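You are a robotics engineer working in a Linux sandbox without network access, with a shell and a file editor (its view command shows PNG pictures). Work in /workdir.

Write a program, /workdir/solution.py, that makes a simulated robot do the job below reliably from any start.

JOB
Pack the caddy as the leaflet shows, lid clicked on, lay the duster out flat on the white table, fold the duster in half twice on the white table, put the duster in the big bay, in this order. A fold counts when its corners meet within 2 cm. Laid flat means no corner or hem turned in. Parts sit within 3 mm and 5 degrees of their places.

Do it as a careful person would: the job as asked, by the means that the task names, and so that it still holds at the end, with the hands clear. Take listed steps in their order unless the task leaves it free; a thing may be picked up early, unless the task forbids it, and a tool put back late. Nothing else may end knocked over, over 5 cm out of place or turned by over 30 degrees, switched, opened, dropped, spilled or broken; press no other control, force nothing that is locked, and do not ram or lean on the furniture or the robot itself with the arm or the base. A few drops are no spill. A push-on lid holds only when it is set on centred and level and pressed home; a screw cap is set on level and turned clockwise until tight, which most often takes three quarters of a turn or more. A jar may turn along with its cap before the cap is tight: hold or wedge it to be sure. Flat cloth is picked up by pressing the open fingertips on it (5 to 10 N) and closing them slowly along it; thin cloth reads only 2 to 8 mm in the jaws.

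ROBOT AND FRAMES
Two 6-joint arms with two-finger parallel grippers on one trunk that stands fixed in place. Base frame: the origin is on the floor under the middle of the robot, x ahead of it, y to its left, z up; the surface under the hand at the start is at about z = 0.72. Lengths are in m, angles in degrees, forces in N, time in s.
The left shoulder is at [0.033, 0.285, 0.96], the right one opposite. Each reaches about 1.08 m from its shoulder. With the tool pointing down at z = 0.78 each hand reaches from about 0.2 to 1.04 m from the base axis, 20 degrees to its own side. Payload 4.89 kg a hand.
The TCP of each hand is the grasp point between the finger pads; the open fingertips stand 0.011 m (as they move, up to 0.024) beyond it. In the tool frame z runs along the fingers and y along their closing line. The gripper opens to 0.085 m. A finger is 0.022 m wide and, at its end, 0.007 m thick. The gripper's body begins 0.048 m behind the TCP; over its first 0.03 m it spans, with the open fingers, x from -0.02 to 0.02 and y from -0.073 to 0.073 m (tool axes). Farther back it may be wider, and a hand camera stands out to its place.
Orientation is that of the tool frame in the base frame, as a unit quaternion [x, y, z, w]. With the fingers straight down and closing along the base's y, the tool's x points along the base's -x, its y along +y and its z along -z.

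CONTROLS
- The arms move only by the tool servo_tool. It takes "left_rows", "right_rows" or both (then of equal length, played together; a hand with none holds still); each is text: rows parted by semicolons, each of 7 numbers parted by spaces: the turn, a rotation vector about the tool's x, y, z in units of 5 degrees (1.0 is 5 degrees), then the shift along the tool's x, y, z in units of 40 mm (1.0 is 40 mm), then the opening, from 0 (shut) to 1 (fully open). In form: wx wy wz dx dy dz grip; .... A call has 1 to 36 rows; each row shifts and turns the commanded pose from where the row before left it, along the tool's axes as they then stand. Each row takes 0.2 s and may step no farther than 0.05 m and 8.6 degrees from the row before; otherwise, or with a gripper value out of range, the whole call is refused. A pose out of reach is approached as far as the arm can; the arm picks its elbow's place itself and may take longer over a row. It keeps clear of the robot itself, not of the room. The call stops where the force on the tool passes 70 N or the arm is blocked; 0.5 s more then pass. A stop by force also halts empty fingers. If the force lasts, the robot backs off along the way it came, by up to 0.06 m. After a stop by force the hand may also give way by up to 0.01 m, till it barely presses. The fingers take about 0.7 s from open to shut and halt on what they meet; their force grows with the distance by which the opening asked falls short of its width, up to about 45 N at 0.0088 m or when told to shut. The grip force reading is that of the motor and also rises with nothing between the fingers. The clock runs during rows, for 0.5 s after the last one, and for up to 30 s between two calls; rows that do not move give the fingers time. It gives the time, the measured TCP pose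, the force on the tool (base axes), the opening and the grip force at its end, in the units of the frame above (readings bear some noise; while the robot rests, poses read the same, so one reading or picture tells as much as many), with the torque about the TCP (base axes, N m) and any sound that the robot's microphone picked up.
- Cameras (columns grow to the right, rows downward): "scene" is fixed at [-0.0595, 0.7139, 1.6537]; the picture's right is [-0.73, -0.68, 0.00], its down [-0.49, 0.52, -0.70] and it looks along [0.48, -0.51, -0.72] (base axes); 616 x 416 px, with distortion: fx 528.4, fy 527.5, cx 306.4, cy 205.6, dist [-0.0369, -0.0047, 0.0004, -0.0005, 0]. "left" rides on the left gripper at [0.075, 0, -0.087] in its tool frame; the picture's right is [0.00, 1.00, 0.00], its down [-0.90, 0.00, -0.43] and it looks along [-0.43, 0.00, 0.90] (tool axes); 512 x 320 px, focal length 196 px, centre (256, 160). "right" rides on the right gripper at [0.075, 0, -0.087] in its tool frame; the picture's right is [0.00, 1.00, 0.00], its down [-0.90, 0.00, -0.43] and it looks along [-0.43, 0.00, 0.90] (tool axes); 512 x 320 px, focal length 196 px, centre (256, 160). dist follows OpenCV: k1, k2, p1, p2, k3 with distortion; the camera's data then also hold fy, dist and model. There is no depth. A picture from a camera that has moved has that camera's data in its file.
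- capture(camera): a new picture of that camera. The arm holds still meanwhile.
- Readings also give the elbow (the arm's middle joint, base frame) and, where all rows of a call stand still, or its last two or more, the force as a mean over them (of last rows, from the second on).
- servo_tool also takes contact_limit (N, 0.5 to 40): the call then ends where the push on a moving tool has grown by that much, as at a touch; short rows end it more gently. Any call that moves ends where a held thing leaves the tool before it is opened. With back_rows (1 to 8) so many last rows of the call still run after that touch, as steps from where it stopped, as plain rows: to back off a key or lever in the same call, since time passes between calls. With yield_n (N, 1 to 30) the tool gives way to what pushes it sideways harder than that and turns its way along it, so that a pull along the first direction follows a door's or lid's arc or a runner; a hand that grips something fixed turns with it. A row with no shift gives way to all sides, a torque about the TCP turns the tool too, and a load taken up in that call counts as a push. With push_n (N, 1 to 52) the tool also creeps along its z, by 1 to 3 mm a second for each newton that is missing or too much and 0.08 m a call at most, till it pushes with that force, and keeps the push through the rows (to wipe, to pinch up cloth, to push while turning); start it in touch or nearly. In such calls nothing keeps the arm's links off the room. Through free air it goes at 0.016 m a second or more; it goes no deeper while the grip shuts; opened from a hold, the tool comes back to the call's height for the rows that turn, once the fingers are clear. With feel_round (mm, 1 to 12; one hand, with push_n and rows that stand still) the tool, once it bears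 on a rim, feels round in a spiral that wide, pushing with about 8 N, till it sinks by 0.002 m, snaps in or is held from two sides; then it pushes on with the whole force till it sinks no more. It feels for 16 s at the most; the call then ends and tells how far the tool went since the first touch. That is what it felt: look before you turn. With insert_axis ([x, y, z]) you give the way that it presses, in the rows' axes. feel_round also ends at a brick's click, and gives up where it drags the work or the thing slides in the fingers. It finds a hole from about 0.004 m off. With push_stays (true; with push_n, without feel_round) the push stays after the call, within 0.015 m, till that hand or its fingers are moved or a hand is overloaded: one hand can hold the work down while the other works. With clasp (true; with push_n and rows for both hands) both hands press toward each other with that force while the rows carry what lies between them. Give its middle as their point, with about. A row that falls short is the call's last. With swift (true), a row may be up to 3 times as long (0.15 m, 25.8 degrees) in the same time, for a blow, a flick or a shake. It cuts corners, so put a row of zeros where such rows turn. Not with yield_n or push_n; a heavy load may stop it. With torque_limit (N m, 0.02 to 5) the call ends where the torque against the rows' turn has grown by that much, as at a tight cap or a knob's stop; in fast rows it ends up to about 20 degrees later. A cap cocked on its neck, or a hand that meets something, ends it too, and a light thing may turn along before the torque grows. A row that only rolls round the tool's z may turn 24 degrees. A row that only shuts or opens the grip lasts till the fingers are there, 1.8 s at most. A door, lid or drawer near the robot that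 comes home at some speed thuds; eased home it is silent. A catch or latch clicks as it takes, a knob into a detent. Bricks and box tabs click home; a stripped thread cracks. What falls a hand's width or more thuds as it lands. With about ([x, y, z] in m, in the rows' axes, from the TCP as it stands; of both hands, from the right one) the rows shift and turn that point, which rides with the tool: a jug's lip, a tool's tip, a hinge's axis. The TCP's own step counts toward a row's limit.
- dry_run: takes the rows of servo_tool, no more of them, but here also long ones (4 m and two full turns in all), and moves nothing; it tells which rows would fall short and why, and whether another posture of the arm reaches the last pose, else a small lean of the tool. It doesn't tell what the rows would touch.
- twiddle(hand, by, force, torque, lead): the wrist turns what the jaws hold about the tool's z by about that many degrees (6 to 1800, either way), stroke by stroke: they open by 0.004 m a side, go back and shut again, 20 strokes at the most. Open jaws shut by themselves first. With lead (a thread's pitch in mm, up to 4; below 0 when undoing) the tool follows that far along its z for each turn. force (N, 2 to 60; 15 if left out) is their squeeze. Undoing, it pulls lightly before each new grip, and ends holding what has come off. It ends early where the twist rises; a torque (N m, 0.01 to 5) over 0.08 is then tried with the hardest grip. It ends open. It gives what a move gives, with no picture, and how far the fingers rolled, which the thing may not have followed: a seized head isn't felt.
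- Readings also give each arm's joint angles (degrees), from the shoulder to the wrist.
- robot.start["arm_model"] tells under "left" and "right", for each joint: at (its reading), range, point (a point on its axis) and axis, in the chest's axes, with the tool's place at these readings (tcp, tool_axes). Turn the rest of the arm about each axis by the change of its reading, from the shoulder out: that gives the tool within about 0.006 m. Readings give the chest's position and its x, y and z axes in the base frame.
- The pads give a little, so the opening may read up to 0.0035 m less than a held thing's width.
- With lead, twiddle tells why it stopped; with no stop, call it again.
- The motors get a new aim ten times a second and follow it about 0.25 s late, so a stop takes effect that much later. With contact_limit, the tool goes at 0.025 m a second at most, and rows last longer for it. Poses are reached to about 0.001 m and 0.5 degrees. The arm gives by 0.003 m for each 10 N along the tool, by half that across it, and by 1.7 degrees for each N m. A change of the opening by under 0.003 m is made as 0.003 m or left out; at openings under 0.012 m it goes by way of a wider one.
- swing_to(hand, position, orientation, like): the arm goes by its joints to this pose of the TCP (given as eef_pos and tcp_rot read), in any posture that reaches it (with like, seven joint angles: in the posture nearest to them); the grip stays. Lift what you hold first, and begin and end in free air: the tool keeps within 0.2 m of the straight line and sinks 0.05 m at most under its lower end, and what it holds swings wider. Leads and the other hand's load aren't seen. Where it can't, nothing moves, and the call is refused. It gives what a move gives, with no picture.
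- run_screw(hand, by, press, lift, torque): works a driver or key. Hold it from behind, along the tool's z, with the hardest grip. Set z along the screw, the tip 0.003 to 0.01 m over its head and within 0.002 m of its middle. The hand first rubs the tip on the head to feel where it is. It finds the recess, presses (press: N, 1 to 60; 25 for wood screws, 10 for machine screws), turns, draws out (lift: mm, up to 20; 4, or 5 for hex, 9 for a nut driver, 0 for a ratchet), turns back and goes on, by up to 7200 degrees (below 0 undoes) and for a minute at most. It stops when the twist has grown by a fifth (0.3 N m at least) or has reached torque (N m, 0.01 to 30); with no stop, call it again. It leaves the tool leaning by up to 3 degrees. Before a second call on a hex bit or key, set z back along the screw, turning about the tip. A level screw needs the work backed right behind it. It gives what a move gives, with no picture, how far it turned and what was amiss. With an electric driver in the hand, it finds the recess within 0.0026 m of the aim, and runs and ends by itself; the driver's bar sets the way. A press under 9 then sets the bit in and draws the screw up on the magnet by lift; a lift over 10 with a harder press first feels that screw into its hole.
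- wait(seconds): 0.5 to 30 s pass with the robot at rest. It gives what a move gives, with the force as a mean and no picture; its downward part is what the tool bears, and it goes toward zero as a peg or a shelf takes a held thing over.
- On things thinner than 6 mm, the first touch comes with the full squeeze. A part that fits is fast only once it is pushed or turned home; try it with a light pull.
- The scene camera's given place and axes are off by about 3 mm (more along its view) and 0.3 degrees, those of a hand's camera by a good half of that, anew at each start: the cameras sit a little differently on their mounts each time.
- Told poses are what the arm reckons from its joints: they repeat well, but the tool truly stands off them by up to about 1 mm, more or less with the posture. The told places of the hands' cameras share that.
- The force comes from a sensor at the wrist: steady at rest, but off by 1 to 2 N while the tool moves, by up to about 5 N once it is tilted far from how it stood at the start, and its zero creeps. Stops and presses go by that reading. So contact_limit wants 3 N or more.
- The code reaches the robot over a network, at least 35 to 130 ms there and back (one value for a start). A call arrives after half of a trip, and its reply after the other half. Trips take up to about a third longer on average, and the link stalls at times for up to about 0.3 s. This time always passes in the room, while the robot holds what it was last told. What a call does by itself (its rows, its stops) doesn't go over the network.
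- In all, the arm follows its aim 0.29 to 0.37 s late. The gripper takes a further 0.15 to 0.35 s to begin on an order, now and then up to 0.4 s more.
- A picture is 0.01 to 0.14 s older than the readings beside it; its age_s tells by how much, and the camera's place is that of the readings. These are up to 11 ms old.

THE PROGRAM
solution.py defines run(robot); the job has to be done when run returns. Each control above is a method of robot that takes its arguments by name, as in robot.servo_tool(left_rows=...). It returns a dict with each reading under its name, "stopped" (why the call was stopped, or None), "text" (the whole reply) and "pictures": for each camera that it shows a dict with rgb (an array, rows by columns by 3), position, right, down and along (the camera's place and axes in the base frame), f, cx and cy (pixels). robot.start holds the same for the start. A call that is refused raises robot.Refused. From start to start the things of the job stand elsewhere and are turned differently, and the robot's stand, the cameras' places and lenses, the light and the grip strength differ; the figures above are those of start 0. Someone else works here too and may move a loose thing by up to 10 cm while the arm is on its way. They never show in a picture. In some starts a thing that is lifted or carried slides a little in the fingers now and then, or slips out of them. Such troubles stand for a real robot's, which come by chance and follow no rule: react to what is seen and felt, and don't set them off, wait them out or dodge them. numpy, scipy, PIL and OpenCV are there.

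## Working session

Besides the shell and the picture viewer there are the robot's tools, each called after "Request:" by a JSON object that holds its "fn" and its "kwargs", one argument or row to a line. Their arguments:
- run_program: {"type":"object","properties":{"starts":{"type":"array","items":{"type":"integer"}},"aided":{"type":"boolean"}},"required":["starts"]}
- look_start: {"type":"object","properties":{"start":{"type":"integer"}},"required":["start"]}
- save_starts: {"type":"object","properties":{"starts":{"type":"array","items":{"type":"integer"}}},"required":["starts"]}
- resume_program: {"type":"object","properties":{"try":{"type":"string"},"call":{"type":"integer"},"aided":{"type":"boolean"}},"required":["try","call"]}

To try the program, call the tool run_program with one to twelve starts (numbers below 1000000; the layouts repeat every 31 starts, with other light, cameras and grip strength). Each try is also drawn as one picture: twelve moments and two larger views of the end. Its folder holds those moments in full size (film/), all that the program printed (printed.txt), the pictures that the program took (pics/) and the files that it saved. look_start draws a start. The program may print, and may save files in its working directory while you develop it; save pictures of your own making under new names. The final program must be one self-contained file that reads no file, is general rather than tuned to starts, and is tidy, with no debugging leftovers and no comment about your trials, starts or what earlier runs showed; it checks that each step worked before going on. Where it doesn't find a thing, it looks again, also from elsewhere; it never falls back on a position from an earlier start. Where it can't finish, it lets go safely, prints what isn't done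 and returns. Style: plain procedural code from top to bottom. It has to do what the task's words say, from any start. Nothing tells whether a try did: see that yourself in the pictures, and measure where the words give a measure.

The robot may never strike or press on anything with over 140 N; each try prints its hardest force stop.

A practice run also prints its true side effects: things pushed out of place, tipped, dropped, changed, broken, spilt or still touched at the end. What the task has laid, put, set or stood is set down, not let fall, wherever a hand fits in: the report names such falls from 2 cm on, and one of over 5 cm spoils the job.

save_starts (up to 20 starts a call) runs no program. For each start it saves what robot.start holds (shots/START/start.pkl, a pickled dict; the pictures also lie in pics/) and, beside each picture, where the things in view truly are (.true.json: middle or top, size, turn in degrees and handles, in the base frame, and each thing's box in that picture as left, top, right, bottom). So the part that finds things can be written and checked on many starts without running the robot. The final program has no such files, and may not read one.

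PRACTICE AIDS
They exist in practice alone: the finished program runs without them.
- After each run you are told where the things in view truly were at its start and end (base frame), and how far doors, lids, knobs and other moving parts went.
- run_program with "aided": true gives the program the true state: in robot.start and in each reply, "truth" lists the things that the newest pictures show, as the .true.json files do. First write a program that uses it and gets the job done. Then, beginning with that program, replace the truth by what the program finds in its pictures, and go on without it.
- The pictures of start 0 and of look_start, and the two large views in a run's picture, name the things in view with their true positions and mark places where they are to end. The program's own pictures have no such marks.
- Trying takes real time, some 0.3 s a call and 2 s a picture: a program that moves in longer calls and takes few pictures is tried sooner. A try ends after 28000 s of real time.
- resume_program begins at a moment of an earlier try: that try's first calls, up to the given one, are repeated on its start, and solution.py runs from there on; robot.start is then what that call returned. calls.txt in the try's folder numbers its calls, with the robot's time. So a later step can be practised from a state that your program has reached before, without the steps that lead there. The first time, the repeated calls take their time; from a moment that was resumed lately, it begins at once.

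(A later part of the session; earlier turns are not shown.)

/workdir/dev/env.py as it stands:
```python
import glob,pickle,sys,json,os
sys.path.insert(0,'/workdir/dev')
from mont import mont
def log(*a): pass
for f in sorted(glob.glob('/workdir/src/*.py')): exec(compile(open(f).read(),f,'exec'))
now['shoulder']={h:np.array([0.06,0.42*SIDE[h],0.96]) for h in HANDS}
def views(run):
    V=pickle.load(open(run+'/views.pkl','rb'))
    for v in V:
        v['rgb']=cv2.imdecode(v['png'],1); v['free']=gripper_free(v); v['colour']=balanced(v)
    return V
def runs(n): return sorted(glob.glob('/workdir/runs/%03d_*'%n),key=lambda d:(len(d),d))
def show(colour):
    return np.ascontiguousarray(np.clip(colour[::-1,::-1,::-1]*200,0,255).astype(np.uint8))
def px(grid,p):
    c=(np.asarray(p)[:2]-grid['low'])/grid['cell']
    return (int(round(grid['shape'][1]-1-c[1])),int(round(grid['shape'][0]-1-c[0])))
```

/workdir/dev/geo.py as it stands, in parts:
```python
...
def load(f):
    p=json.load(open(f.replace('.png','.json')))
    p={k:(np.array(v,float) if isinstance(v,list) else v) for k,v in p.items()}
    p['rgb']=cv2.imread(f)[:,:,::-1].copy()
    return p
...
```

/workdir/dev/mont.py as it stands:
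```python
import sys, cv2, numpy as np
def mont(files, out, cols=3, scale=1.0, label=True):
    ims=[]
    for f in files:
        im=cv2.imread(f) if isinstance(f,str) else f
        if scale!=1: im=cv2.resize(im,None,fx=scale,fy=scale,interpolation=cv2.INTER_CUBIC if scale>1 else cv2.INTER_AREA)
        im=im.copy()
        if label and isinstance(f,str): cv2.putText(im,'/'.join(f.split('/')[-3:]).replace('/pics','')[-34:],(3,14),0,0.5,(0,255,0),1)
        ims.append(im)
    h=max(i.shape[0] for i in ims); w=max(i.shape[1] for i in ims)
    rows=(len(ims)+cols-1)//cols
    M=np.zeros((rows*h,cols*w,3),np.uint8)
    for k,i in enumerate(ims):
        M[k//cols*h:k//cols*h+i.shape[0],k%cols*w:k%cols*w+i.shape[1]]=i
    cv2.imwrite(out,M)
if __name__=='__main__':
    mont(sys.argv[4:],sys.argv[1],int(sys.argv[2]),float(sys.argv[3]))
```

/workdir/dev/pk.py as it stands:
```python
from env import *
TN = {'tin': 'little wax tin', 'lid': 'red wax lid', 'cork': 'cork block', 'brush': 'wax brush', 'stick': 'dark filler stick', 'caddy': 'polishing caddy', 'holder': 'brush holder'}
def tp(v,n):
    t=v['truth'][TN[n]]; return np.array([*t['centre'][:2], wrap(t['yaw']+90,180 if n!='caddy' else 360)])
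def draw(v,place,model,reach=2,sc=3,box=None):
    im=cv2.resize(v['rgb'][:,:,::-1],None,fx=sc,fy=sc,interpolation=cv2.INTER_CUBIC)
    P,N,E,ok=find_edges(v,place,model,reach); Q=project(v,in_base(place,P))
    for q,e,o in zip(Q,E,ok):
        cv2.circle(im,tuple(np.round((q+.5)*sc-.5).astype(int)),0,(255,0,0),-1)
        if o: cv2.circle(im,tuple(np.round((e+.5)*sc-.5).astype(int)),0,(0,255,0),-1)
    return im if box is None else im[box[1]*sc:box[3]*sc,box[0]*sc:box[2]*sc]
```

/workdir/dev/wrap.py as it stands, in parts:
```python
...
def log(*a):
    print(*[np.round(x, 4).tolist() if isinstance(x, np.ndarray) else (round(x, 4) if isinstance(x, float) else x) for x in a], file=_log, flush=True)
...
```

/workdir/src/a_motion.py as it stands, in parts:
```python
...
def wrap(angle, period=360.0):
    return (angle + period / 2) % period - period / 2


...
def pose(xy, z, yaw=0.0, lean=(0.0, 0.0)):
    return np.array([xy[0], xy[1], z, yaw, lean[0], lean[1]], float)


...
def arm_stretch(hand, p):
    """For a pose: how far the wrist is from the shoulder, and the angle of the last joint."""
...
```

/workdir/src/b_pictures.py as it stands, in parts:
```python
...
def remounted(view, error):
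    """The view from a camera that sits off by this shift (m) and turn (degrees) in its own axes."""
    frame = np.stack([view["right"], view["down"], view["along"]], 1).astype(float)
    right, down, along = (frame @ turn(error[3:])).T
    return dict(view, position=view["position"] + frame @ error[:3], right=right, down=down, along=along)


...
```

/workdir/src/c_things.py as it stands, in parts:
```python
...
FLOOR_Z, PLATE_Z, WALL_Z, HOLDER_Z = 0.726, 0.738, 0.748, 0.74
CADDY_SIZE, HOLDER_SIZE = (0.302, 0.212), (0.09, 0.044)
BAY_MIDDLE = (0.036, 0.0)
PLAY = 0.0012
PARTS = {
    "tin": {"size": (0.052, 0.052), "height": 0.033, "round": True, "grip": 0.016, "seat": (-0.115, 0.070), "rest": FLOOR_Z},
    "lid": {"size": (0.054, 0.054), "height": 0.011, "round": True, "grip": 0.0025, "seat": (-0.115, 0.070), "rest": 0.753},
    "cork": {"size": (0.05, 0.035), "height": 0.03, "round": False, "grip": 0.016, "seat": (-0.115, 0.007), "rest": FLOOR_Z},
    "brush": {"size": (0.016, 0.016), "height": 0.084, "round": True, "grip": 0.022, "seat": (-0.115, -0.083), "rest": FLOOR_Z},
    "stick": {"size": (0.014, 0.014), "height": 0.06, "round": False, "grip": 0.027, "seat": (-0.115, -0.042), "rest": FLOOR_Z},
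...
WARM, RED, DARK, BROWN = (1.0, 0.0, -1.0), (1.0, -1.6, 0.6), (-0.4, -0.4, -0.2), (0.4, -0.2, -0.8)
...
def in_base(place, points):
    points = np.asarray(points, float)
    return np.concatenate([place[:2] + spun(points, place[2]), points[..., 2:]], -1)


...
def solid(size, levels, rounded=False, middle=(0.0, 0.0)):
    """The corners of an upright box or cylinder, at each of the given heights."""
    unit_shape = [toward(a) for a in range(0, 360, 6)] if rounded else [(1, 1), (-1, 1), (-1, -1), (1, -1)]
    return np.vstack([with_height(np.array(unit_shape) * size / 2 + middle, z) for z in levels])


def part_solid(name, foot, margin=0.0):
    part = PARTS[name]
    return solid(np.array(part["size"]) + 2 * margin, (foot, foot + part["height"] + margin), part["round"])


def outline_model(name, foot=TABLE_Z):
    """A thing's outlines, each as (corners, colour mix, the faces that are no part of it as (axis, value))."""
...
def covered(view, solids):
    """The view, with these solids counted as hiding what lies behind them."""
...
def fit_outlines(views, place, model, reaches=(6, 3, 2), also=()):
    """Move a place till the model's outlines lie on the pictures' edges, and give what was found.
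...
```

```bash
cd /workdir && cat > dev/lay.py <<'E'
from env import *
for s in range(31):
    T={}
    for f in glob.glob('shots/%d/pics/*.true.json'%s):
        d=json.load(open(f)); d=d if isinstance(d,list) else d.get('things',d)
        for t in d: T[t['name']]=t
    c=T['polishing caddy']; pl=np.array([*c['centre'][:2],wrap(c['yaw']+90)])
    st=[arm_stretch('left',pose(in_base(pl,PARTS[n]['seat']),0.755))[0] for n in ('tin','cork','brush')]
    g=lambda n: np.round(T[n]['centre'][:2],2).tolist() if n in T else None
    print(s,np.round(T['white table']['top'][:2],2),np.round(pl,2),np.round(st,2),g('little wax tin'),g('red wax lid'),g('cork block'),round(wrap(T['cork block']['yaw']+90,180)) if 'cork block' in T else None,g('brush holder'),g('duster'))
E
python3 dev/lay.py
```

```text
0 [ 0.52 -0.06] [0.41 0.21 0.  ] [0.14 0.18 0.25] [0.29, 0.03] [0.56, -0.06] [0.39, 0.03] 84 [0.52, 0.04] [0.46, -0.22]
1 [ 0.67 -0.01] [0.56 0.26 0.  ] [0.27 0.29 0.34] [0.44, 0.02] [0.56, 0.03] [0.64, -0.02] -75 [0.73, 0.1] [0.57, -0.23]
2 [ 0.67 -0.01] [0.56 0.26 0.  ] [0.27 0.29 0.34] [0.42, 0.07] [0.55, 0.09] [0.63, 0.01] -37 [0.67, 0.11] [0.55, -0.24]
3 [0.82 0.14] [0.71 0.41 0.  ] [0.42 0.42 0.43] [0.57, 0.24] [0.68, 0.17] [0.65, 0.25] -13 [0.86, 0.18] [0.68, -0.05]
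4 [0.82 0.09] [0.71 0.36 0.  ] [0.42 0.42 0.44] [0.75, 0.18] [0.59, 0.18] [0.77, 0.09] -6 [0.86, 0.18] [0.67, -0.08]
5 [ 0.77 -0.01] [0.66 0.26 0.  ] [0.37 0.39 0.43] [0.57, 0.1] [0.57, -0.02] [0.66, 0.08] -17 [0.76, 0.07] [0.65, -0.2]
6 [0.82 0.04] [0.71 0.31 0.  ] [0.42 0.43 0.45] [0.73, 0.09] [0.92, 0.01] [0.64, 0.16] -51 [0.85, 0.12] [0.75, -0.14]
7 [0.87 0.04] [0.76 0.31 0.  ] [0.47 0.48 0.5 ] [0.73, 0.1] [0.86, 0.05] [0.64, 0.09] -25 None [0.76, -0.15]
8 [0.77 0.09] [0.66 0.36 0.  ] [0.37 0.37 0.39] [0.55, 0.1] [0.6, 0.2] [0.71, 0.11] -10 [0.74, 0.19] [0.64, -0.11]
9 [ 0.67 -0.01] [0.56 0.26 0.  ] [0.27 0.29 0.34] [0.49, 0.1] [0.46, -0.0] [0.57, 0.11] 8 [0.7, 0.1] [0.52, -0.21]
10 [ 0.67 -0.01] [0.56 0.26 0.  ] [0.27 0.29 0.34] [0.54, 0.06] [0.42, 0.02] [0.8, -0.04] 58 [0.72, 0.09] [0.57, -0.2]
11 [ 0.67 -0.01] [0.56 0.26 0.  ] [0.27 0.29 0.34] [0.62, 0.01] [0.45, 0.08] [0.82, 0.01] -16 [0.7, 0.11] [0.59, -0.19]
12 [0.77 0.14] [0.66 0.41 0.  ] [0.37 0.37 0.38] [0.56, 0.24] [0.64, 0.25] [0.58, 0.16] -74 None [0.75, -0.01]
13 [ 0.62 -0.06] [0.51 0.21 0.  ] [0.24 0.27 0.32] [0.41, -0.06] [0.59, -0.05] [0.55, 0.05] -8 [0.65, 0.04] [0.46, -0.23]
14 [ 0.72 -0.06] [0.61 0.21 0.  ] [0.34 0.36 0.41] [0.69, -0.04] [0.84, -0.04] [0.54, -0.03] -48 [0.68, 0.06] [0.57, -0.21]
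15 [ 0.72 -0.01] [0.61 0.26 0.  ] [0.32 0.34 0.38] [0.46, 0.0] [0.77, -0.01] [0.63, 0.06] 15 [0.73, 0.11] [0.6, -0.21]
16 [ 0.82 -0.01] [0.71 0.26 0.  ] [0.43 0.44 0.47] [0.58, 0.04] [0.66, 0.1] [0.71, 0.02] -32 None [0.72, -0.21]
17 [0.82 0.04] [0.71 0.31 0.  ] [0.42 0.43 0.45] [0.62, 0.1] [0.8, 0.04] [0.98, 0.08] -39 [0.75, 0.16] [0.73, -0.18]
18 [ 0.77 -0.01] [0.66 0.26 0.  ] [0.37 0.39 0.43] [0.77, -0.01] [0.54, 0.08] [0.63, 0.04] 80 [0.75, 0.1] [0.73, -0.17]
19 [0.87 0.04] [0.76 0.31 0.  ] [0.47 0.48 0.5 ] [0.62, 0.12] [0.73, 0.06] [0.9, 0.04] 73 [0.88, 0.14] [0.85, -0.12]
20 [0.82 0.09] [0.71 0.36 0.  ] [0.42 0.42 0.44] [0.59, 0.18] [0.88, 0.1] [0.94, 0.2] -88 [0.77, 0.19] [0.67, -0.04]
21 [0.82 0.04] [0.71 0.31 0.  ] [0.42 0.43 0.45] [0.64, 0.1] [0.55, 0.13] [0.88, 0.03] -42 [0.77, 0.13] [0.76, -0.16]
22 [0.77 0.09] [0.66 0.36 0.  ] [0.37 0.37 0.39] [0.55, 0.1] [0.53, 0.19] [0.64, 0.13] -82 [0.78, 0.14] [0.75, -0.07]
23 [0.82 0.04] [0.71 0.31 0.  ] [0.42 0.43 0.45] [0.6, 0.06] [0.76, 0.06] [0.84, 0.06] -62 None [0.74, -0.19]
24 [ 0.82 -0.06] [0.71 0.21 0.  ] [0.44 0.46 0.49] [0.57, 0.05] [0.58, -0.02] [0.71, 0.04] -22 [0.82, -0.02] [0.71, -0.28]
25 [0.67 0.09] [0.56 0.36 0.  ] [0.26 0.27 0.29] [0.52, 0.16] [0.41, 0.04] [0.44, 0.17] -33 [0.73, 0.16] [0.6, -0.07]
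26 [ 0.67 -0.01] [0.56 0.26 0.  ] [0.27 0.29 0.34] [0.5, 0.0] [0.61, 0.01] [0.58, 0.08] 11 [0.7, 0.09] [0.61, -0.23]
27 [ 0.72 -0.06] [0.61 0.21 0.  ] [0.34 0.36 0.41] [0.47, -0.02] [0.56, -0.01] [0.7, -0.05] 35 [0.7, 0.06] [0.64, -0.26]
28 [0.77 0.14] [0.66 0.41 0.  ] [0.37 0.37 0.38] [0.57, 0.2] [0.87, 0.1] [0.78, 0.16] -25 [0.69, 0.2] [0.65, -0.05]
29 [ 0.67 -0.01] [0.56 0.26 0.  ] [0.27 0.29 0.34] [0.42, 0.0] [0.48, 0.1] [0.57, 0.09] 13 [0.69, 0.02] [0.61, -0.21]
30 [ 0.82 -0.01] [0.71 0.26 0.  ] [0.43 0.44 0.47] [0.62, 0.08] [0.7, 0.08] [0.92, -0.04] 51 None [0.79, -0.15]
```

```bash
cd /workdir && tail -42 runs/012_start17/log.txt | cut -c1-330 | grep -v '^  ' ; for s in 3 20 43; do echo == $s; grep -E '^(HELD|CADDY|DEPTH|SITS|SLIM|MOUNT)' runs/012_start$s/log.txt | cut -c1-120; done
```

```text
#14 capture 6 left look_closely<take<pack [[0.777, -0.214, 0.721], [0.706, -0.269, 0.721], [0.79, -0.238, 0.721], [0.751, -0.086, 0.725]] 0.16 0.797
FIND tin [0.5464, 0.1096, 0.0] [0.545, 0.1098, 0.2936] 1.0
#15 26.7 travel<look_closely   L7[0.5447 0.1100 0.7948|20.0 -0.2 -0.2] F[-0.1, -0.8, 0.1] w0.0851
#16 capture 7 left look_closely<take<pack [[0.777, -0.214, 0.721], [0.706, -0.269, 0.721], [0.79, -0.238, 0.721], [0.751, -0.086, 0.725]] 0.16 0.797
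FIND tin [0.545, 0.1098, 0.0] [0.5452, 0.1097, -0.0302] 1.0
#17 28.6 take<pack   L2[0.5448 0.1100 0.7835|20.0 0.1 0.1] F[0.4, -0.1, 0.0] w0.0762
#18 30.6 take<pack<pack_caddy {'contact_limit': 5}  L2[0.5459 0.1095 0.7570|20.0 0.1 0.1] F[0.1, -0.4, 0.5] w0.0762
#19 33.1 set_jaws<take<pack<pack_caddy   L3[0.5460 0.1096 0.7572|20.0 -0.3 -0.2] F[0.5, -0.6, 1.0] w0.0503
#20 34.0 take<pack<pack_caddy   L1[0.5460 0.1096 0.7572|20.0 -0.3 -0.2] F[0.1, -0.3, 0.9] w0.0503
#21 35.6 carry<aim<pack   L4[0.5459 0.1094 0.8007|20.0 -0.3 -0.2] F[-0.1, 0.0, -1.3] w0.0503
#22 38.7 carry<aim<pack   L12[0.5931 0.3814 0.8010|-0.2 0.1 -0.0] F[0.0, -0.8, -1.1] w0.0503
#23 capture 8 left aim<pack<pack_caddy [[0.777, -0.214, 0.721], [0.706, -0.269, 0.721], [0.79, -0.238, 0.721], [0.751, -0.086, 0.725]] 0.16 0.797
HELD tin [-0.0001, 0.0007] 0.0001 1.0
CADDY [0.0043, -0.0001, -0.042] 0.7198
#24 40.2 lower_in<pack   L3[0.5972 0.3800 0.7793|-0.2 -0.6 -0.1] F[0.1, 0.0, -0.7] w0.0503
#25 41.3 settle<lower_in   L2[0.5979 0.3793 0.7792|-0.2 -0.6 -0.1] F[-0.4, 0.2, -0.7] w0.0503
#26 42.5 settle<lower_in   L2[0.5978 0.3806 0.7790|-0.2 0.1 -0.0] F[0.1, -0.4, -0.6] w0.0503
#27 43.7 settle<lower_in   L2[0.5971 0.3800 0.7796|-0.2 -0.6 -0.1] F[0.2, -0.5, -0.7] w0.0503
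#28 44.9 lower_in<pack<pack_caddy {'contact_limit': 5}  L1[0.5975 0.3800 0.7743|-0.2 -0.6 -0.1] F[-0.1, 0.3, -1.1] w0.0503 stopped in row 1 (left hand): the force on the tool changed by as much as was asked; the commanded pose now lies on the row's line, as far along as the tool got
DEPTH tin [-0.0001, -0.0001, 0.0112]
#29 62.4 lower_in<pack<pack_caddy {'push_n': 12, 'feel_round': 2, 'insert_axis': [-0.009995700128996133, 0.002019939401817949, 0.9999480015599533]}  L2[0.5968 0.3800 0.7672|0.9 -0.5 0.2] F[1.7, 0.7, 5.5] w0.0503 the left tool went since the first touch: [-0.0003, 0.0, -0.0042]
DEPTH tin [-0.0008, -0.0001, 0.0041]
#30 79.3 lower_in<pack<pack_caddy {'push_n': 12, 'feel_round': 5, 'insert_axis': [-0.007967330744217488, -0.004063658652673178, 0.9999600033597181]}  L2[0.6006 0.3756 0.7628|1.4 -0.1 -0.5] F[4.6, 2.6, 7.1] w0.0503 the left tool went since the first touch: [0.0038, -0.0041, -0.004]
#31 81.3 set_jaws<release<pack<pack_caddy   L1[0.6004 0.3757 0.7628|1.4 -0.2 -0.5] F[0.8, 0.0, -0.6] w0.0599
#32 82.4 release<pack<pack_caddy   L2[0.5987 0.3740 0.7987|1.4 -0.4 -0.8] F[-0.1, -0.3, -0.9] w0.0603
#33 83.9 set_jaws<release<pack<pack_caddy   L1[0.5988 0.3740 0.7988|1.4 -0.4 -0.8] F[0.1, -0.3, -0.6] w0.0851
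#34 capture 9 left sits_right<pack<pack_caddy [[0.777, -0.214, 0.721], [0.706, -0.269, 0.721], [0.79, -0.238, 0.721], [0.751, -0.086, 0.725]] 0.16 0.797
SITS tin [0.0027, -0.0045, -4.3272] 1.0
Traceback (most recent call last):
<run_path>.Trouble: the tin does not sit in its place

== 3
MOUNT [-0.0024, -0.0014, -0.0046, -0.3927, -0.0028, 0.0005] 0.9658 [0.7077, 0.4089, 0.0405]
HELD tin [0.0012, -0.0013] -0.0012 1.0
CADDY [0.0002, 0.0004, -0.0046] 0.9814
DEPTH tin [-0.0006, -0.0003, -0.001]
SITS tin [-0.0015, -0.0005, 0.4826] 1.0
HELD lid [-0.0002, -0.0002] -0.0 1.0
CADDY [-0.0003, -0.0002, 0.0152] 0.9474
DEPTH lid [0.0004, -0.0001, 0.0047]
DEPTH lid [-0.0009, 0.0005, -0.0013]
SITS lid [-0.0009, 0.0007, -14.1857] 0.9545
CADDY [0.0003, -0.0001, -0.0126] 1.0
DEPTH cork [0.0002, 0.0005, 0.0001]
SITS cork [0.0023, -0.0012, 0.4537] 0.6
SLIM brush [-0.0002, -0.0, 1.408] 0.9375
CADDY [-0.0003, 0.0, 0.0548] 1.0
DEPTH brush [-0.0, -0.0003, 0.0107]
DEPTH brush [0.0009, -0.0006, 0.0]
SITS brush [0.0006, -0.0001, 0.0321] 0.6667
SLIM stick [0.0, -0.0005, -2.3281] 1.0
CADDY [0.0003, -0.0007, 0.0499] 1.0
DEPTH stick [0.0004, 0.0006, 0.0121]
DEPTH stick [-0.0016, 0.0028, -0.0002]
SITS stick [-0.0009, 0.0, 0.2423] 0.8333
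== 20
MOUNT [-0.0, -0.0011, -0.0014, -0.0204, -0.0651, 0.0113] 0.992 [0.7086, 0.3598, -0.2251]
HELD tin [0.0004, 0.0013] -0.0015 1.0
CADDY [-0.0001, 0.0005, -0.0181] 1.0
DEPTH tin [-0.0002, 0.0003, -0.0014]
SITS tin [-0.0009, 0.0006, -0.212] 1.0
HELD lid [-0.0006, 0.0001] 0.0001 1.0
CADDY [0.0001, -0.0001, -0.001] 1.0
DEPTH lid [0.0, 0.0001, 0.002]
SITS lid [0.0003, 0.0001, 0.3199] 1.0
CADDY [0.0003, -0.0002, 0.0003] 1.0
DEPTH cork [0.0005, -0.0002, 0.0001]
SITS cork [0.0026, -0.0017, 0.0327] 0.617
SLIM brush [-0.0004, 0.0, -0.4056] 1.0
CADDY [0.0, 0.0001, 0.0557] 1.0
DEPTH brush [0.0001, 0.0003, -0.0001]
SITS brush [0.001, 0.0005, -0.0073] 0.6667
SLIM stick [-0.0001, -0.0004, 1.3766] 1.0
CADDY [0.0001, 0.0002, 0.0198] 1.0
DEPTH stick [-0.0002, -0.0001, 0.0119]
DEPTH stick [-0.0004, -0.0024, 0.0002]
SITS stick [-0.0012, 0.0006, -0.16] 0.8333
== 43
MOUNT [-0.0003, 0.0003, 0.0007, -0.148, -0.0575, -0.0552] 0.972 [0.6585, 0.4108, 0.051]
HELD tin [-0.0003, 0.0017] -0.0004 1.0
CADDY [0.0003, 0.0003, 0.0395] 0.9808
DEPTH tin [0.0, 0.0002, -0.0006]
SITS tin [0.0001, -0.0, 12.4686] 1.0
HELD lid [-0.0011, 0.0001] 0.0 1.0
CADDY [-0.0001, 0.0002, -0.0763] 0.9773
DEPTH lid [0.0003, -0.0004, 0.0003]
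SITS lid [0.0012, -0.0008, 0.0686] 0.9697
CADDY [-0.0001, -0.0002, 0.0244] 1.0
DEPTH cork [0.0002, -0.0002, -0.0001]
SITS cork [0.0019, -0.0017, -0.1078] 0.5745
SLIM brush [-0.0004, -0.0002, -0.7719] 1.0
CADDY [-0.0008, -0.0003, -0.0196] 1.0
DEPTH brush [-0.0002, 0.0001, -0.0002]
SITS brush [0.001, 0.0004, -0.0127] 0.6667
SLIM stick [-0.0001, 0.0001, -0.9686] 1.0
CADDY [0.0001, -0.0, -0.1237] 1.0
DEPTH stick [0.0001, -0.0006, -0.0005]
SITS stick [-0.0015, 0.0006, -0.0101] 0.8667
```

```bash
cd /workdir && cat > dev/t.py <<'E'
from pk import *
ims=[]
for run,i in (('runs/012_start17',8),('runs/012_start0',8)):
    V=views(run); v=V[i]
    print([ (k,np.round(tp(x,'caddy'),4).tolist()) for k,x in enumerate(V) if k in (0,5,7,8,9)])
    t=tp(v,'caddy')
    p=v['pose']
    held=in_base(np.array([p[0],p[1],0]),part_solid('tin',p[2]-0.037,0.004))
    vv=covered(v,[held])
    for start in (t, t+[0.002,0,0]):
      for re in ((9,4,2),(4,2,2),(2,2)):
        f=fit_outlines([vv],start,outline_model('caddy'),re); print(re,np.round(f['place']-t,4),f['match'])
    ims.append(draw(vv,t,outline_model('caddy'),2,2))
cv2.imwrite('view/a.png',np.vstack(ims))
E
cd dev && python3 - <<'E'
import os
os.chdir('/workdir')
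import sys; sys.path.insert(0,'dev')
exec(open('dev/t.py').read())
E
grep -E '^(MOUNT|FIND)' /workdir/runs/012_start17/log.txt /workdir/runs/012_start0/log.txt | cut -c1-170
```

```text
[(0, [0.708, 0.31, 0.0]), (5, [0.708, 0.31, 0.0]), (7, [0.708, 0.31, 0.0]), (8, [0.708, 0.31, 0.0]), (9, [0.715, 0.305, -1.0])]
(9, 4, 2) [ 0.0035  0.0004 -0.1828] 0.7189349112426036
(4, 2, 2) [-0.0009  0.0005 -0.1105] 0.955026455026455
(2, 2) [-0.0009  0.0005 -0.115 ] 0.9497354497354498
(9, 4, 2) [ 0.0035  0.0004 -0.1836] 0.7189349112426036
(4, 2, 2) [ 0.0035  0.0005 -0.1617] 0.7159763313609467
(2, 2) [ 0.0035  0.0004 -0.1733] 0.7159763313609467
[(0, [0.408, 0.21, 0.0]), (5, [0.408, 0.21, 0.0]), (7, [0.408, 0.208, 0.0]), (8, [0.408, 0.208, 0.0]), (9, [0.408, 0.208, 0.0])]
(9, 4, 2) [ 0.0036 -0.0002 -0.0873] 0.6898395721925134
(4, 2, 2) [-0.0004 -0.0001 -0.0536] 0.8350253807106599
(2, 2) [-0.0004 -0.0001 -0.055 ] 0.8350253807106599
(9, 4, 2) [ 0.0036 -0.0002 -0.089 ] 0.6898395721925134
(4, 2, 2) [ 0.0036 -0.0002 -0.0857] 0.6964769647696477
(2, 2) [ 0.0036 -0.0002 -0.0773] 0.6951871657754011
/workdir/runs/012_start17/log.txt:FIND caddy [0.708, 0.318, 0.0] [0.7093, 0.3141, 0.0135] 0.9984
/workdir/runs/012_start17/log.txt:FIND holder [0.7473, 0.1661, 0.0] [0.7491, 0.167, 3.4923] 0.9299
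/workdir/runs/012_start17/log.txt:FIND cork [0.9733, 0.0881, -40.0] [0.9791, 0.0885, -38.1356] 1.0
/workdir/runs/012_start17/log.txt:FIND tin [0.6153, 0.1061, 0.0] [0.6164, 0.1056, 14.9176] 1.0
/workdir/runs/012_start17/log.txt:FIND lid [0.7973, 0.0501, 0.0] [0.7979, 0.0504, -31.911] 1.0
/workdir/runs/012_start17/log.txt:MOUNT [-0.0031, -0.0014, -0.0031, -0.1519, -0.1281, -0.0149] 0.9827 [0.7072, 0.3106, -0.1383]
/workdir/runs/012_start17/log.txt:FIND tin [0.5464, 0.1096, 0.0] [0.545, 0.1098, 0.2936] 1.0
/workdir/runs/012_start17/log.txt:FIND tin [0.545, 0.1098, 0.0] [0.5452, 0.1097, -0.0302] 1.0
/workdir/runs/012_start0/log.txt:FIND caddy [0.412, 0.21, 0.0] [0.409, 0.2095, 0.0267] 0.9827
/workdir/runs/012_start0/log.txt:FIND holder [0.521, 0.0435, 0.0] [0.5218, 0.0443, 0.429] 0.9806
/workdir/runs/012_start0/log.txt:FIND cork [0.391, 0.0335, 80.0] [0.3892, 0.0316, 83.5559] 1.0
/workdir/runs/012_start0/log.txt:FIND tin [0.293, 0.0315, 0.0] [0.2931, 0.0311, -0.07] 1.0
/workdir/runs/012_start0/log.txt:FIND lid [0.559, -0.0605, 0.0] [0.5585, -0.0612, 32.2297] 1.0
/workdir/runs/012_start0/log.txt:MOUNT [-0.0002, 0.0003, -0.003, 0.109, -0.0689, -0.044] 0.9325 [0.4067, 0.21, 0.151]
/workdir/runs/012_start0/log.txt:FIND tin [0.2891, 0.0291, 0.0] [0.2904, 0.0296, -11.94] 1.0
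/workdir/runs/012_start0/log.txt:FIND tin [0.2884, 0.0276, 0.0] [0.2897, 0.0298, -13.9066] 1.0
```

View /workdir/view/a.png

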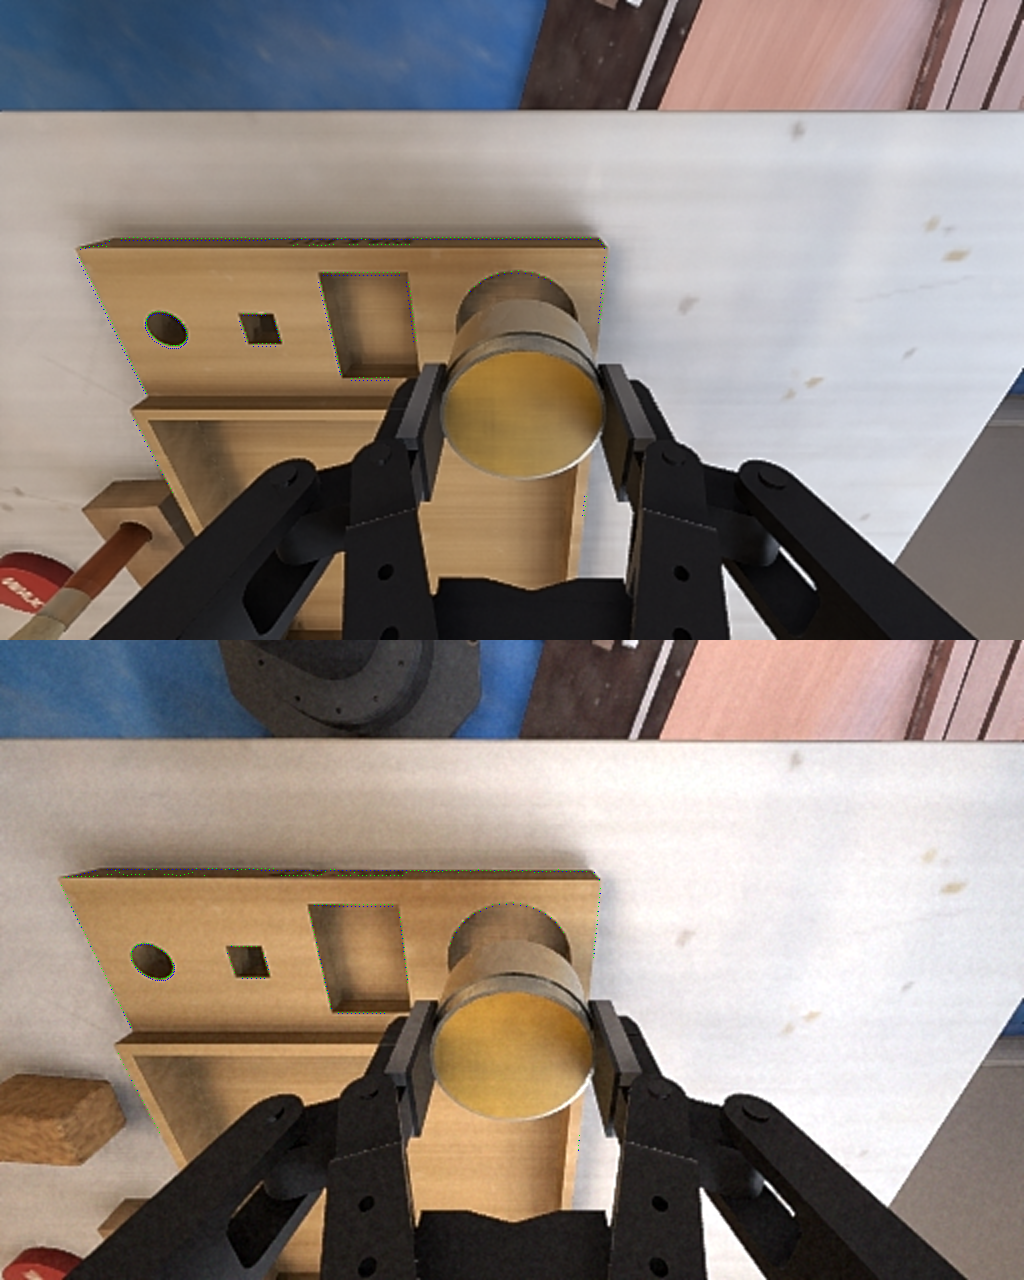

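```bash
cd /workdir && sed -n '31,85p' runs/012_start0/log.txt | cut -c1-300
```

```text
#16 3.9 look_over<find_caddy   L10[0.4982 0.1199 1.0709|0.1 -9.9 -0.0] F[0.6, 0.9, 0.3] w0.0852 R10[0.4497 -0.5695 1.0795|0.0 0.0 0.0] F[-0.1, 0.4, -0.4] w0.0852
#17 capture 0 left look_over<find_caddy<pack_caddy [[0.506, -0.272, 0.721], [0.454, -0.365, 0.721], [0.537, -0.259, 0.735], [0.399, -0.083, 0.721]] 0.21 0.779
#18 6.3 look_over<find_caddy   L8[0.7391 0.0793 1.0709|0.1 -10.0 -0.0] F[-0.1, 1.3, 0.3] w0.0852 R8[0.4501 -0.5703 1.0807|0.0 0.0 0.0] F[-0.2, 0.0, -0.6] w0.0852
#19 capture 1 left look_over<find_caddy<pack_caddy [[0.506, -0.272, 0.721], [0.454, -0.365, 0.721], [0.537, -0.259, 0.735], [0.399, -0.083, 0.721]] 0.21 0.779
FIND caddy [0.412, 0.21, 0.0] [0.409, 0.2095, 0.0267] 0.9827
FIND holder [0.521, 0.0435, 0.0] [0.5218, 0.0443, 0.429] 0.9806
FIND cork [0.391, 0.0335, 80.0] [0.3892, 0.0316, 83.5559] 1.0
FIND tin [0.293, 0.0315, 0.0] [0.2931, 0.0311, -0.07] 1.0
FIND lid [0.559, -0.0605, 0.0] [0.5585, -0.0612, 32.2297] 1.0
#20 13.1 travel<learn_camera   L20[0.3085 0.2012 0.8213|-80.3 -0.2 -0.0] F[0.0, -0.2, 0.5] w0.0852
#21 capture 2 left learn_camera<pack_caddy [[0.506, -0.272, 0.721], [0.454, -0.365, 0.721], [0.537, -0.259, 0.735], [0.399, -0.083, 0.721]] 0.21 0.779
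#22 16.3 travel<learn_camera   L12[0.3098 0.1987 0.8197|0.3 -0.0 0.1] F[-0.1, 0.4, 0.4] w0.0852
#23 capture 3 left learn_camera<pack_caddy [[0.506, -0.272, 0.721], [0.454, -0.365, 0.721], [0.537, -0.259, 0.735], [0.399, -0.083, 0.721]] 0.21 0.779
#24 20.1 travel<learn_camera   L15[0.3090 0.1995 0.8197|99.7 -0.2 -0.0] F[0.2, 0.5, 0.5] w0.0852
#25 capture 4 left learn_camera<pack_caddy [[0.506, -0.272, 0.721], [0.454, -0.365, 0.721], [0.537, -0.259, 0.735], [0.399, -0.083, 0.721]] 0.21 0.779
MOUNT [-0.0002, 0.0003, -0.003, 0.109, -0.0689, -0.044] 0.9325 [0.4067, 0.21, 0.151]
#26 24.1 travel<look_closely   L15[0.2932 0.0312 0.7956|20.2 0.0 -0.2] F[0.1, 0.4, 0.7] w0.0852
#27 capture 5 left look_closely<take<pack [[0.506, -0.272, 0.721], [0.454, -0.365, 0.721], [0.537, -0.259, 0.735], [0.399, -0.083, 0.721]] 0.21 0.779
FIND tin [0.2891, 0.0291, 0.0] [0.2904, 0.0296, -11.94] 1.0
#28 26.1 take<pack   L2[0.2902 0.0299 0.7830|20.2 0.1 -0.1] F[-0.3, 0.5, 0.5] w0.0764
#29 28.0 take<pack<pack_caddy {'contact_limit': 5}  L2[0.2906 0.0297 0.7567|19.7 0.0 -0.2] F[-0.3, 0.5, 0.4] w0.0764
#30 30.1 set_jaws<take<pack<pack_caddy   L3[0.2906 0.0296 0.7569|19.7 -0.3 0.2] F[-0.3, 0.1, 0.9] w0.0501
#31 31.1 take<pack<pack_caddy   L1[0.2906 0.0296 0.7569|19.7 -0.3 0.2] F[-0.5, 0.1, 1.1] w0.0501
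#32 32.6 carry<aim<pack   L4[0.2904 0.0297 0.8005|19.7 -0.3 0.2] F[0.3, 0.1, -1.1] w0.0501
#33 35.5 carry<aim<pack   L11[0.2917 0.2797 0.8007|0.3 0.1 0.6] F[-0.1, -0.3, -0.6] w0.0501
#34 capture 6 left aim<pack<pack_caddy [[0.506, -0.272, 0.721], [0.454, -0.365, 0.721], [0.537, -0.259, 0.735], [0.399, -0.083, 0.721]] 0.21 0.779
HELD tin [0.0005, -0.0004] -0.0005 1.0
CADDY [0.0049, 0.0, -0.0703] 0.7164
#35 37.0 lower_in<pack   L3[0.2964 0.2802 0.7797|0.3 -0.2 0.2] F[-0.4, -0.2, -0.8] w0.0501
#36 38.1 settle<lower_in   L2[0.2963 0.2802 0.7795|-0.2 -0.2 0.2] F[-0.7, -0.4, -1.0] w0.0501
#37 39.2 settle<lower_in   L2[0.2963 0.2802 0.7795|-0.2 -0.2 0.2] F[-0.7, -0.2, -0.7] w0.0501
#38 40.3 settle<lower_in   L2[0.2963 0.2802 0.7793|0.3 -0.2 0.2] F[-0.4, -0.1, -0.5] w0.0501
#39 41.5 lower_in<pack<pack_caddy {'contact_limit': 5}  L1[0.2967 0.2802 0.7745|0.3 -0.2 0.2] F[-0.8, -0.1, -0.5] w0.0501 stopped in row 1 (left hand): the force on the tool changed by as much as was asked; the commanded pose now lies on the row's line, as far along as the tool got
DEPTH tin [0.0004, -0.0, 0.0111]
#40 59.0 lower_in<pack<pack_caddy {'push_n': 12, 'feel_round': 2, 'insert_axis': [-0.003987932205152512, -0.004011931797159448, 0.9999840002719953]}  L2[0.2952 0.2806 0.7676|-1.9 0.0 0.3] F[-0.3, -0.7, 10.7] w0.0504 left hand out of reach, approached as far as the arm can: row 2 (row 2: the arm woul
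DEPTH tin [-0.0011, 0.0004, 0.0042]
#41 75.9 lower_in<pack<pack_caddy {'push_n': 12, 'feel_round': 5, 'insert_axis': [-0.00010196961305530891, -0.005998212532665267, 0.999982005362402]}  L2[0.2959 0.2796 0.7668|-1.0 0.0 0.2] F[0.5, -1.7, 1.2] w0.0504 left hand out of reach, approached as far as the arm can: row 2 (row 2: the arm would
#42 77.4 set_aside<pack<pack_caddy   L4[0.2952 0.2795 0.7868|-1.0 0.0 0.3] F[-0.4, 0.4, -0.5] w0.0504
#43 78.3 carry<set_aside<pack   L1[0.2954 0.2795 0.7868|-1.0 0.0 0.3] F[-0.1, 0.4, -0.7] w0.0504
#44 81.2 carry<set_aside<pack   L11[0.2897 0.0299 0.7833|19.6 -0.3 -0.2] F[0.0, 0.2, 0.2] w0.0504
#45 83.2 set_aside<pack<pack_caddy {'contact_limit': 4}  L1[0.2899 0.0297 0.7600|19.6 -0.2 -0.0] F[0.3, 0.0, -0.3] w0.0504 stopped in row 1 (left hand): the force on the tool changed by as much as was asked; the commanded pose now lies on the row's line, as far along as the tool got
#46 84.5 set_jaws<release<set_aside<pack   L1[0.2899 0.0297 0.7601|19.6 -0.2 -0.0] F[0.2, 0.1, 0.3] w0.0601
#47 85.6 release<set_aside<pack   L2[0.2897 0.0301 0.7957|19.6 -0.2 -0.0] F[0.0, 0.6, 0.1] w0.0601
#48 87.0 set_jaws<release<set_aside<pack   L1[0.2897 0.0301 0.7958|19.6 -0.2 -0.0] F[0.5, 0.7, 0.0] w0.0852
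#49 88.2 travel<look_closely   L2[0.2904 0.0292 0.7947|20.0 0.2 0.3] F[0.0, 0.6, 0.3] w0.0852
#50 capture 7 left look_closely<take<pack [[0.506, -0.272, 0.721], [0.454, -0.365, 0.721], [0.537, -0.259, 0.735], [0.399, -0.083, 0.721]] 0.21 0.779
FIND tin [0.2884, 0.0276, 0.0] [0.2897, 0.0298, -13.9066] 1.0
#51 90.2 take<pack   L2[0.2894 0.0302 0.7835|20.0 -0.2 -0.0] F[0.1, 0.6, 0.5] w0.0760
#52 92.2 take<pack<pack_caddy {'contact_limit': 5}  L2[0.2902 0.0295 0.7559|20.0 -0.2 -0.0] F[0.0, 0.5, 0.9] w0.0760
#53 94.3 set_jaws<take<pack<pack_caddy   L3[0.2902 0.0295 0.7560|20.0 -0.2 -0.0] F[0.1, 0.7, 1.4] w0.0501
#54 95.2 take<pack<pack_caddy   L1[0.2902 0.0295 0.7560|20.0 -0.2 -0.0] F[0.1, 0.7, 1.5] w0.0501
#55 96.7 carry<aim<pack   L4[0.2899 0.0300 0.8003|20.0 -0.2 -0.0] F[0.1, 0.2, -1.0] w0.0501
#56 99.6 carry<aim<pack   L11[0.2970 0.2798 0.8003|0.2 -0.1 0.3] F[-0.4, -0.2, -0.1] w0.0501
#57 capture 8 left aim<pack<pack_caddy [[0.506, -0.272, 0.721], [0.454, -0.365, 0.721], [0.537, -0.259, 0.735], [0.399, -0.083, 0.721]] 0.21 0.779
HELD tin [0.0004, -0.0003] -0.0009 1.0
```

```bash
cd /workdir && cat > dev/t.py <<'E'
from pk import *
def model(kind):
    joint = BAY_MIDDLE[0] - 0.115
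    pockets = [(solid(np.array(part["size"]) + PLAY, (PLATE_Z,), part["round"], part["seat"]),DARK,[]) for part in PARTS.values() if part["rest"] == FLOOR_Z]
    if kind=='A': return outline_model('caddy')
    plate=solid((0.072, CADDY_SIZE[1]), (PLATE_Z,), middle=(joint - 0.036, 0.0))
    bay=solid((0.23, CADDY_SIZE[1]), (WALL_Z,), middle=BAY_MIDDLE)
    if kind=='B': return [(plate,WARM,[(0,joint)]),(bay,WARM,[(0,joint)])]+pockets
    if kind=='C': return [(plate,WARM,[(0,joint)])]+pockets
    if kind=='D': return pockets
    if kind=='E':
        A=outline_model('caddy')
        return [(A[0][0],WARM,[(0,joint),(0,-0.151)]),A[1],(plate,WARM,[(0,joint),(1,0.106),(1,-0.106)])]+pockets
for d in runs(12):
    V=views(d)
    L=[v for v in V if 'learn_camera' in v['who']][:3]
    t=tp(L[0],'caddy')
    for k in 'ABCE':
        f=fit_outlines(L,t+[0.002,0.002,0.2],model(k),(10,5,2,2),['mount'])
        out=[]
        for v in V:
            if v['who'][0]!='aim' or v['pose'][2]>0.9: continue
            m=now_m=None
            tt=tp(v,'caddy')
            # undo the run's mount, apply this one
            old=[l for l in open(d+'/log.txt') if l.startswith('MOUNT')][0]; old=np.array(eval(old[6:old.index(']')+1]))
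            w=remounted(remounted(v,-old),f['mount'])
            hid=[]
            for n in PARTS:
                if TN[n] in v['truth']:
                    c=v['truth'][TN[n]]['centre']; 
                    hid.append(in_base(tp(v,n),part_solid(n,c[2]-PARTS[n]['height']/2,0.004)))
            g=fit_outlines([covered(w,hid)],tt+[0.001,0.001,0],model(k),(9,4,2))
            out.append('%.1f,%.1f/%.2f'%(*(1000*(g['place']-tt)[:2]),g['match']))
        print(d[-7:],k,np.round((f['place']-t)*[1000,1000,1],1),round(f['match'],2),np.round(f['mount'][:3]*1000,1),*out)
E
cat > dev/r <<'E'
#!/bin/bash
cd /workdir && PYTHONPATH=/workdir/dev python3 "$@"
E
chmod +x dev/r; dev/r dev/t.py
```

```text
Traceback (most recent call last):
  File "/workdir/dev/t.py", line 1, in <module>
    from pk import *
  File "/workdir/dev/pk.py", line 1, in <module>
    from env import *
  File "/workdir/dev/env.py", line 3, in <module>
    from mont import mont
  File "/workdir/dev/mont.py", line 1, in <module>
    import sys, cv2, numpy as np
ModuleNotFoundError: No module named 'cv2'
```

```bash
cd /workdir && rm dev/r; echo $PYTHONPATH; python3 dev/t.py
```

```text
_start0 A [-1.3 -0.   0.2] 0.93 [-0.2  0.3 -3. ] 3.6,0.0/0.72 3.5,-0.2/0.68
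_start0 B [-1.4 -0.1  0.1] 0.96 [-0.1  0.7 -3.1] -1.2,-0.1/1.00 -0.6,-0.2/1.00
_start0 C [-1.4 -0.2  0.1] 0.95 [ 0.   0.7 -3.1] -1.2,-0.1/1.00 -0.6,-0.3/1.00
_start0 E [-1.4 -0.1  0.1] 0.96 [-0.1  0.7 -3.1] -1.2,-0.1/1.00 -0.6,-0.2/1.00
_start3 A [-0.3 -1.1  0. ] 0.97 [-2.4 -1.4 -4.6] -0.1,-0.8/0.98 -0.4,-1.0/0.94 -0.1,-1.1/1.00 -0.4,-1.0/1.00 -0.1,-0.8/1.00
_start3 B [-0.5 -1.1  0. ] 0.93 [-2.4 -0.8 -4.7] -0.5,-0.9/1.00 -0.9,-0.8/1.00 -0.7,-0.6/0.92 -4.4,-1.1/0.77 -0.2,-1.0/1.00
_start3 C [-0.4 -1.2  0. ] 0.92 [-2.  -0.6 -4.7] -0.5,-1.0/1.00 -0.8,-0.8/1.00 -0.7,-0.5/0.92 -4.4,-1.2/0.74 -0.1,-1.4/1.00
_start3 E [-0.5 -1.1  0. ] 0.93 [-2.4 -0.8 -4.7] -0.5,-0.9/1.00 -0.9,-0.8/1.00 -0.7,-0.6/0.92 -4.4,-1.1/0.77 -0.2,-1.0/1.00
start17 A [-0.8  0.6 -0.1] 0.98 [-3.1 -1.4 -3.1] 3.5,0.4/0.72
start17 B [-0.9  0.6 -0.1] 0.93 [-3.1 -0.9 -3.1] -1.1,0.5/1.00
start17 C [-0.9  0.5 -0.2] 0.92 [-2.9 -0.9 -3.1] -1.1,0.5/1.00
start17 E [-0.9  0.6 -0.1] 0.93 [-3.1 -0.9 -3.1] -1.1,0.5/1.00
start20 A [ 0.6 -0.2 -0.2] 0.99 [-0.  -1.1 -1.4] 0.6,0.3/1.00 0.6,0.1/1.00 0.9,-0.1/1.00 0.9,-0.0/1.00 1.0,0.2/1.00
start20 B [ 0.5 -0.2 -0.2] 0.92 [-0.1 -0.7 -1.4] 0.3,0.6/0.99 0.3,0.3/1.00 -1.3,2.8/0.60 -3.1,0.1/0.77 0.9,0.2/1.00
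start20 C [ 0.6 -0.2 -0.2] 0.9 [ 0.3 -0.6 -1.4] 0.3,0.4/0.99 0.4,0.1/1.00 -1.2,2.8/0.61 -3.0,-0.1/0.75 1.0,-0.3/1.00
start20 E [ 0.5 -0.2 -0.2] 0.92 [-0.1 -0.7 -1.4] 0.3,0.6/0.99 0.3,0.3/1.00 -1.3,2.8/0.60 -3.1,0.1/0.77 0.9,0.2/1.00
start30 A [0.8 0.4 0. ] 0.99 [-0.5 -0.2  3. ] 1.3,0.3/1.00 1.4,0.2/0.98
start30 B [ 0.7  0.3 -0. ] 0.92 [-0.6  0.2  3. ] 0.9,0.3/1.00 0.9,0.7/0.94
start30 C [ 0.7  0.3 -0. ] 0.9 [-0.2 -0.   2.9] 0.8,0.1/0.98 0.9,0.6/0.91
start30 E [ 0.7  0.3 -0. ] 0.92 [-0.6  0.2  3. ] 0.9,0.3/1.00 0.9,0.7/0.94
start43 A [0.5 0.8 0.1] 0.97 [-0.3  0.3  0.7] 0.8,1.2/0.98 0.8,1.4/0.98 0.7,1.1/1.00 0.8,0.8/1.00 0.9,0.8/1.00
start43 B [ 0.4  0.7 -0. ] 0.92 [-0.3  0.8  0.7] 0.7,1.1/0.99 0.6,1.6/0.99 -1.2,3.9/0.66 -2.8,0.7/0.77 0.9,0.6/1.00
start43 C [ 0.4  0.8 -0. ] 0.9 [-0.1  0.6  0.6] 0.6,1.0/0.99 0.5,1.6/0.99 -1.2,3.9/0.66 -2.9,0.8/0.75 0.9,0.8/1.00
start43 E [ 0.4  0.7 -0. ] 0.92 [-0.3  0.8  0.7] 0.7,1.1/0.99 0.6,1.6/0.99 -1.2,3.9/0.66 -2.8,0.7/0.77 0.9,0.6/1.00
```

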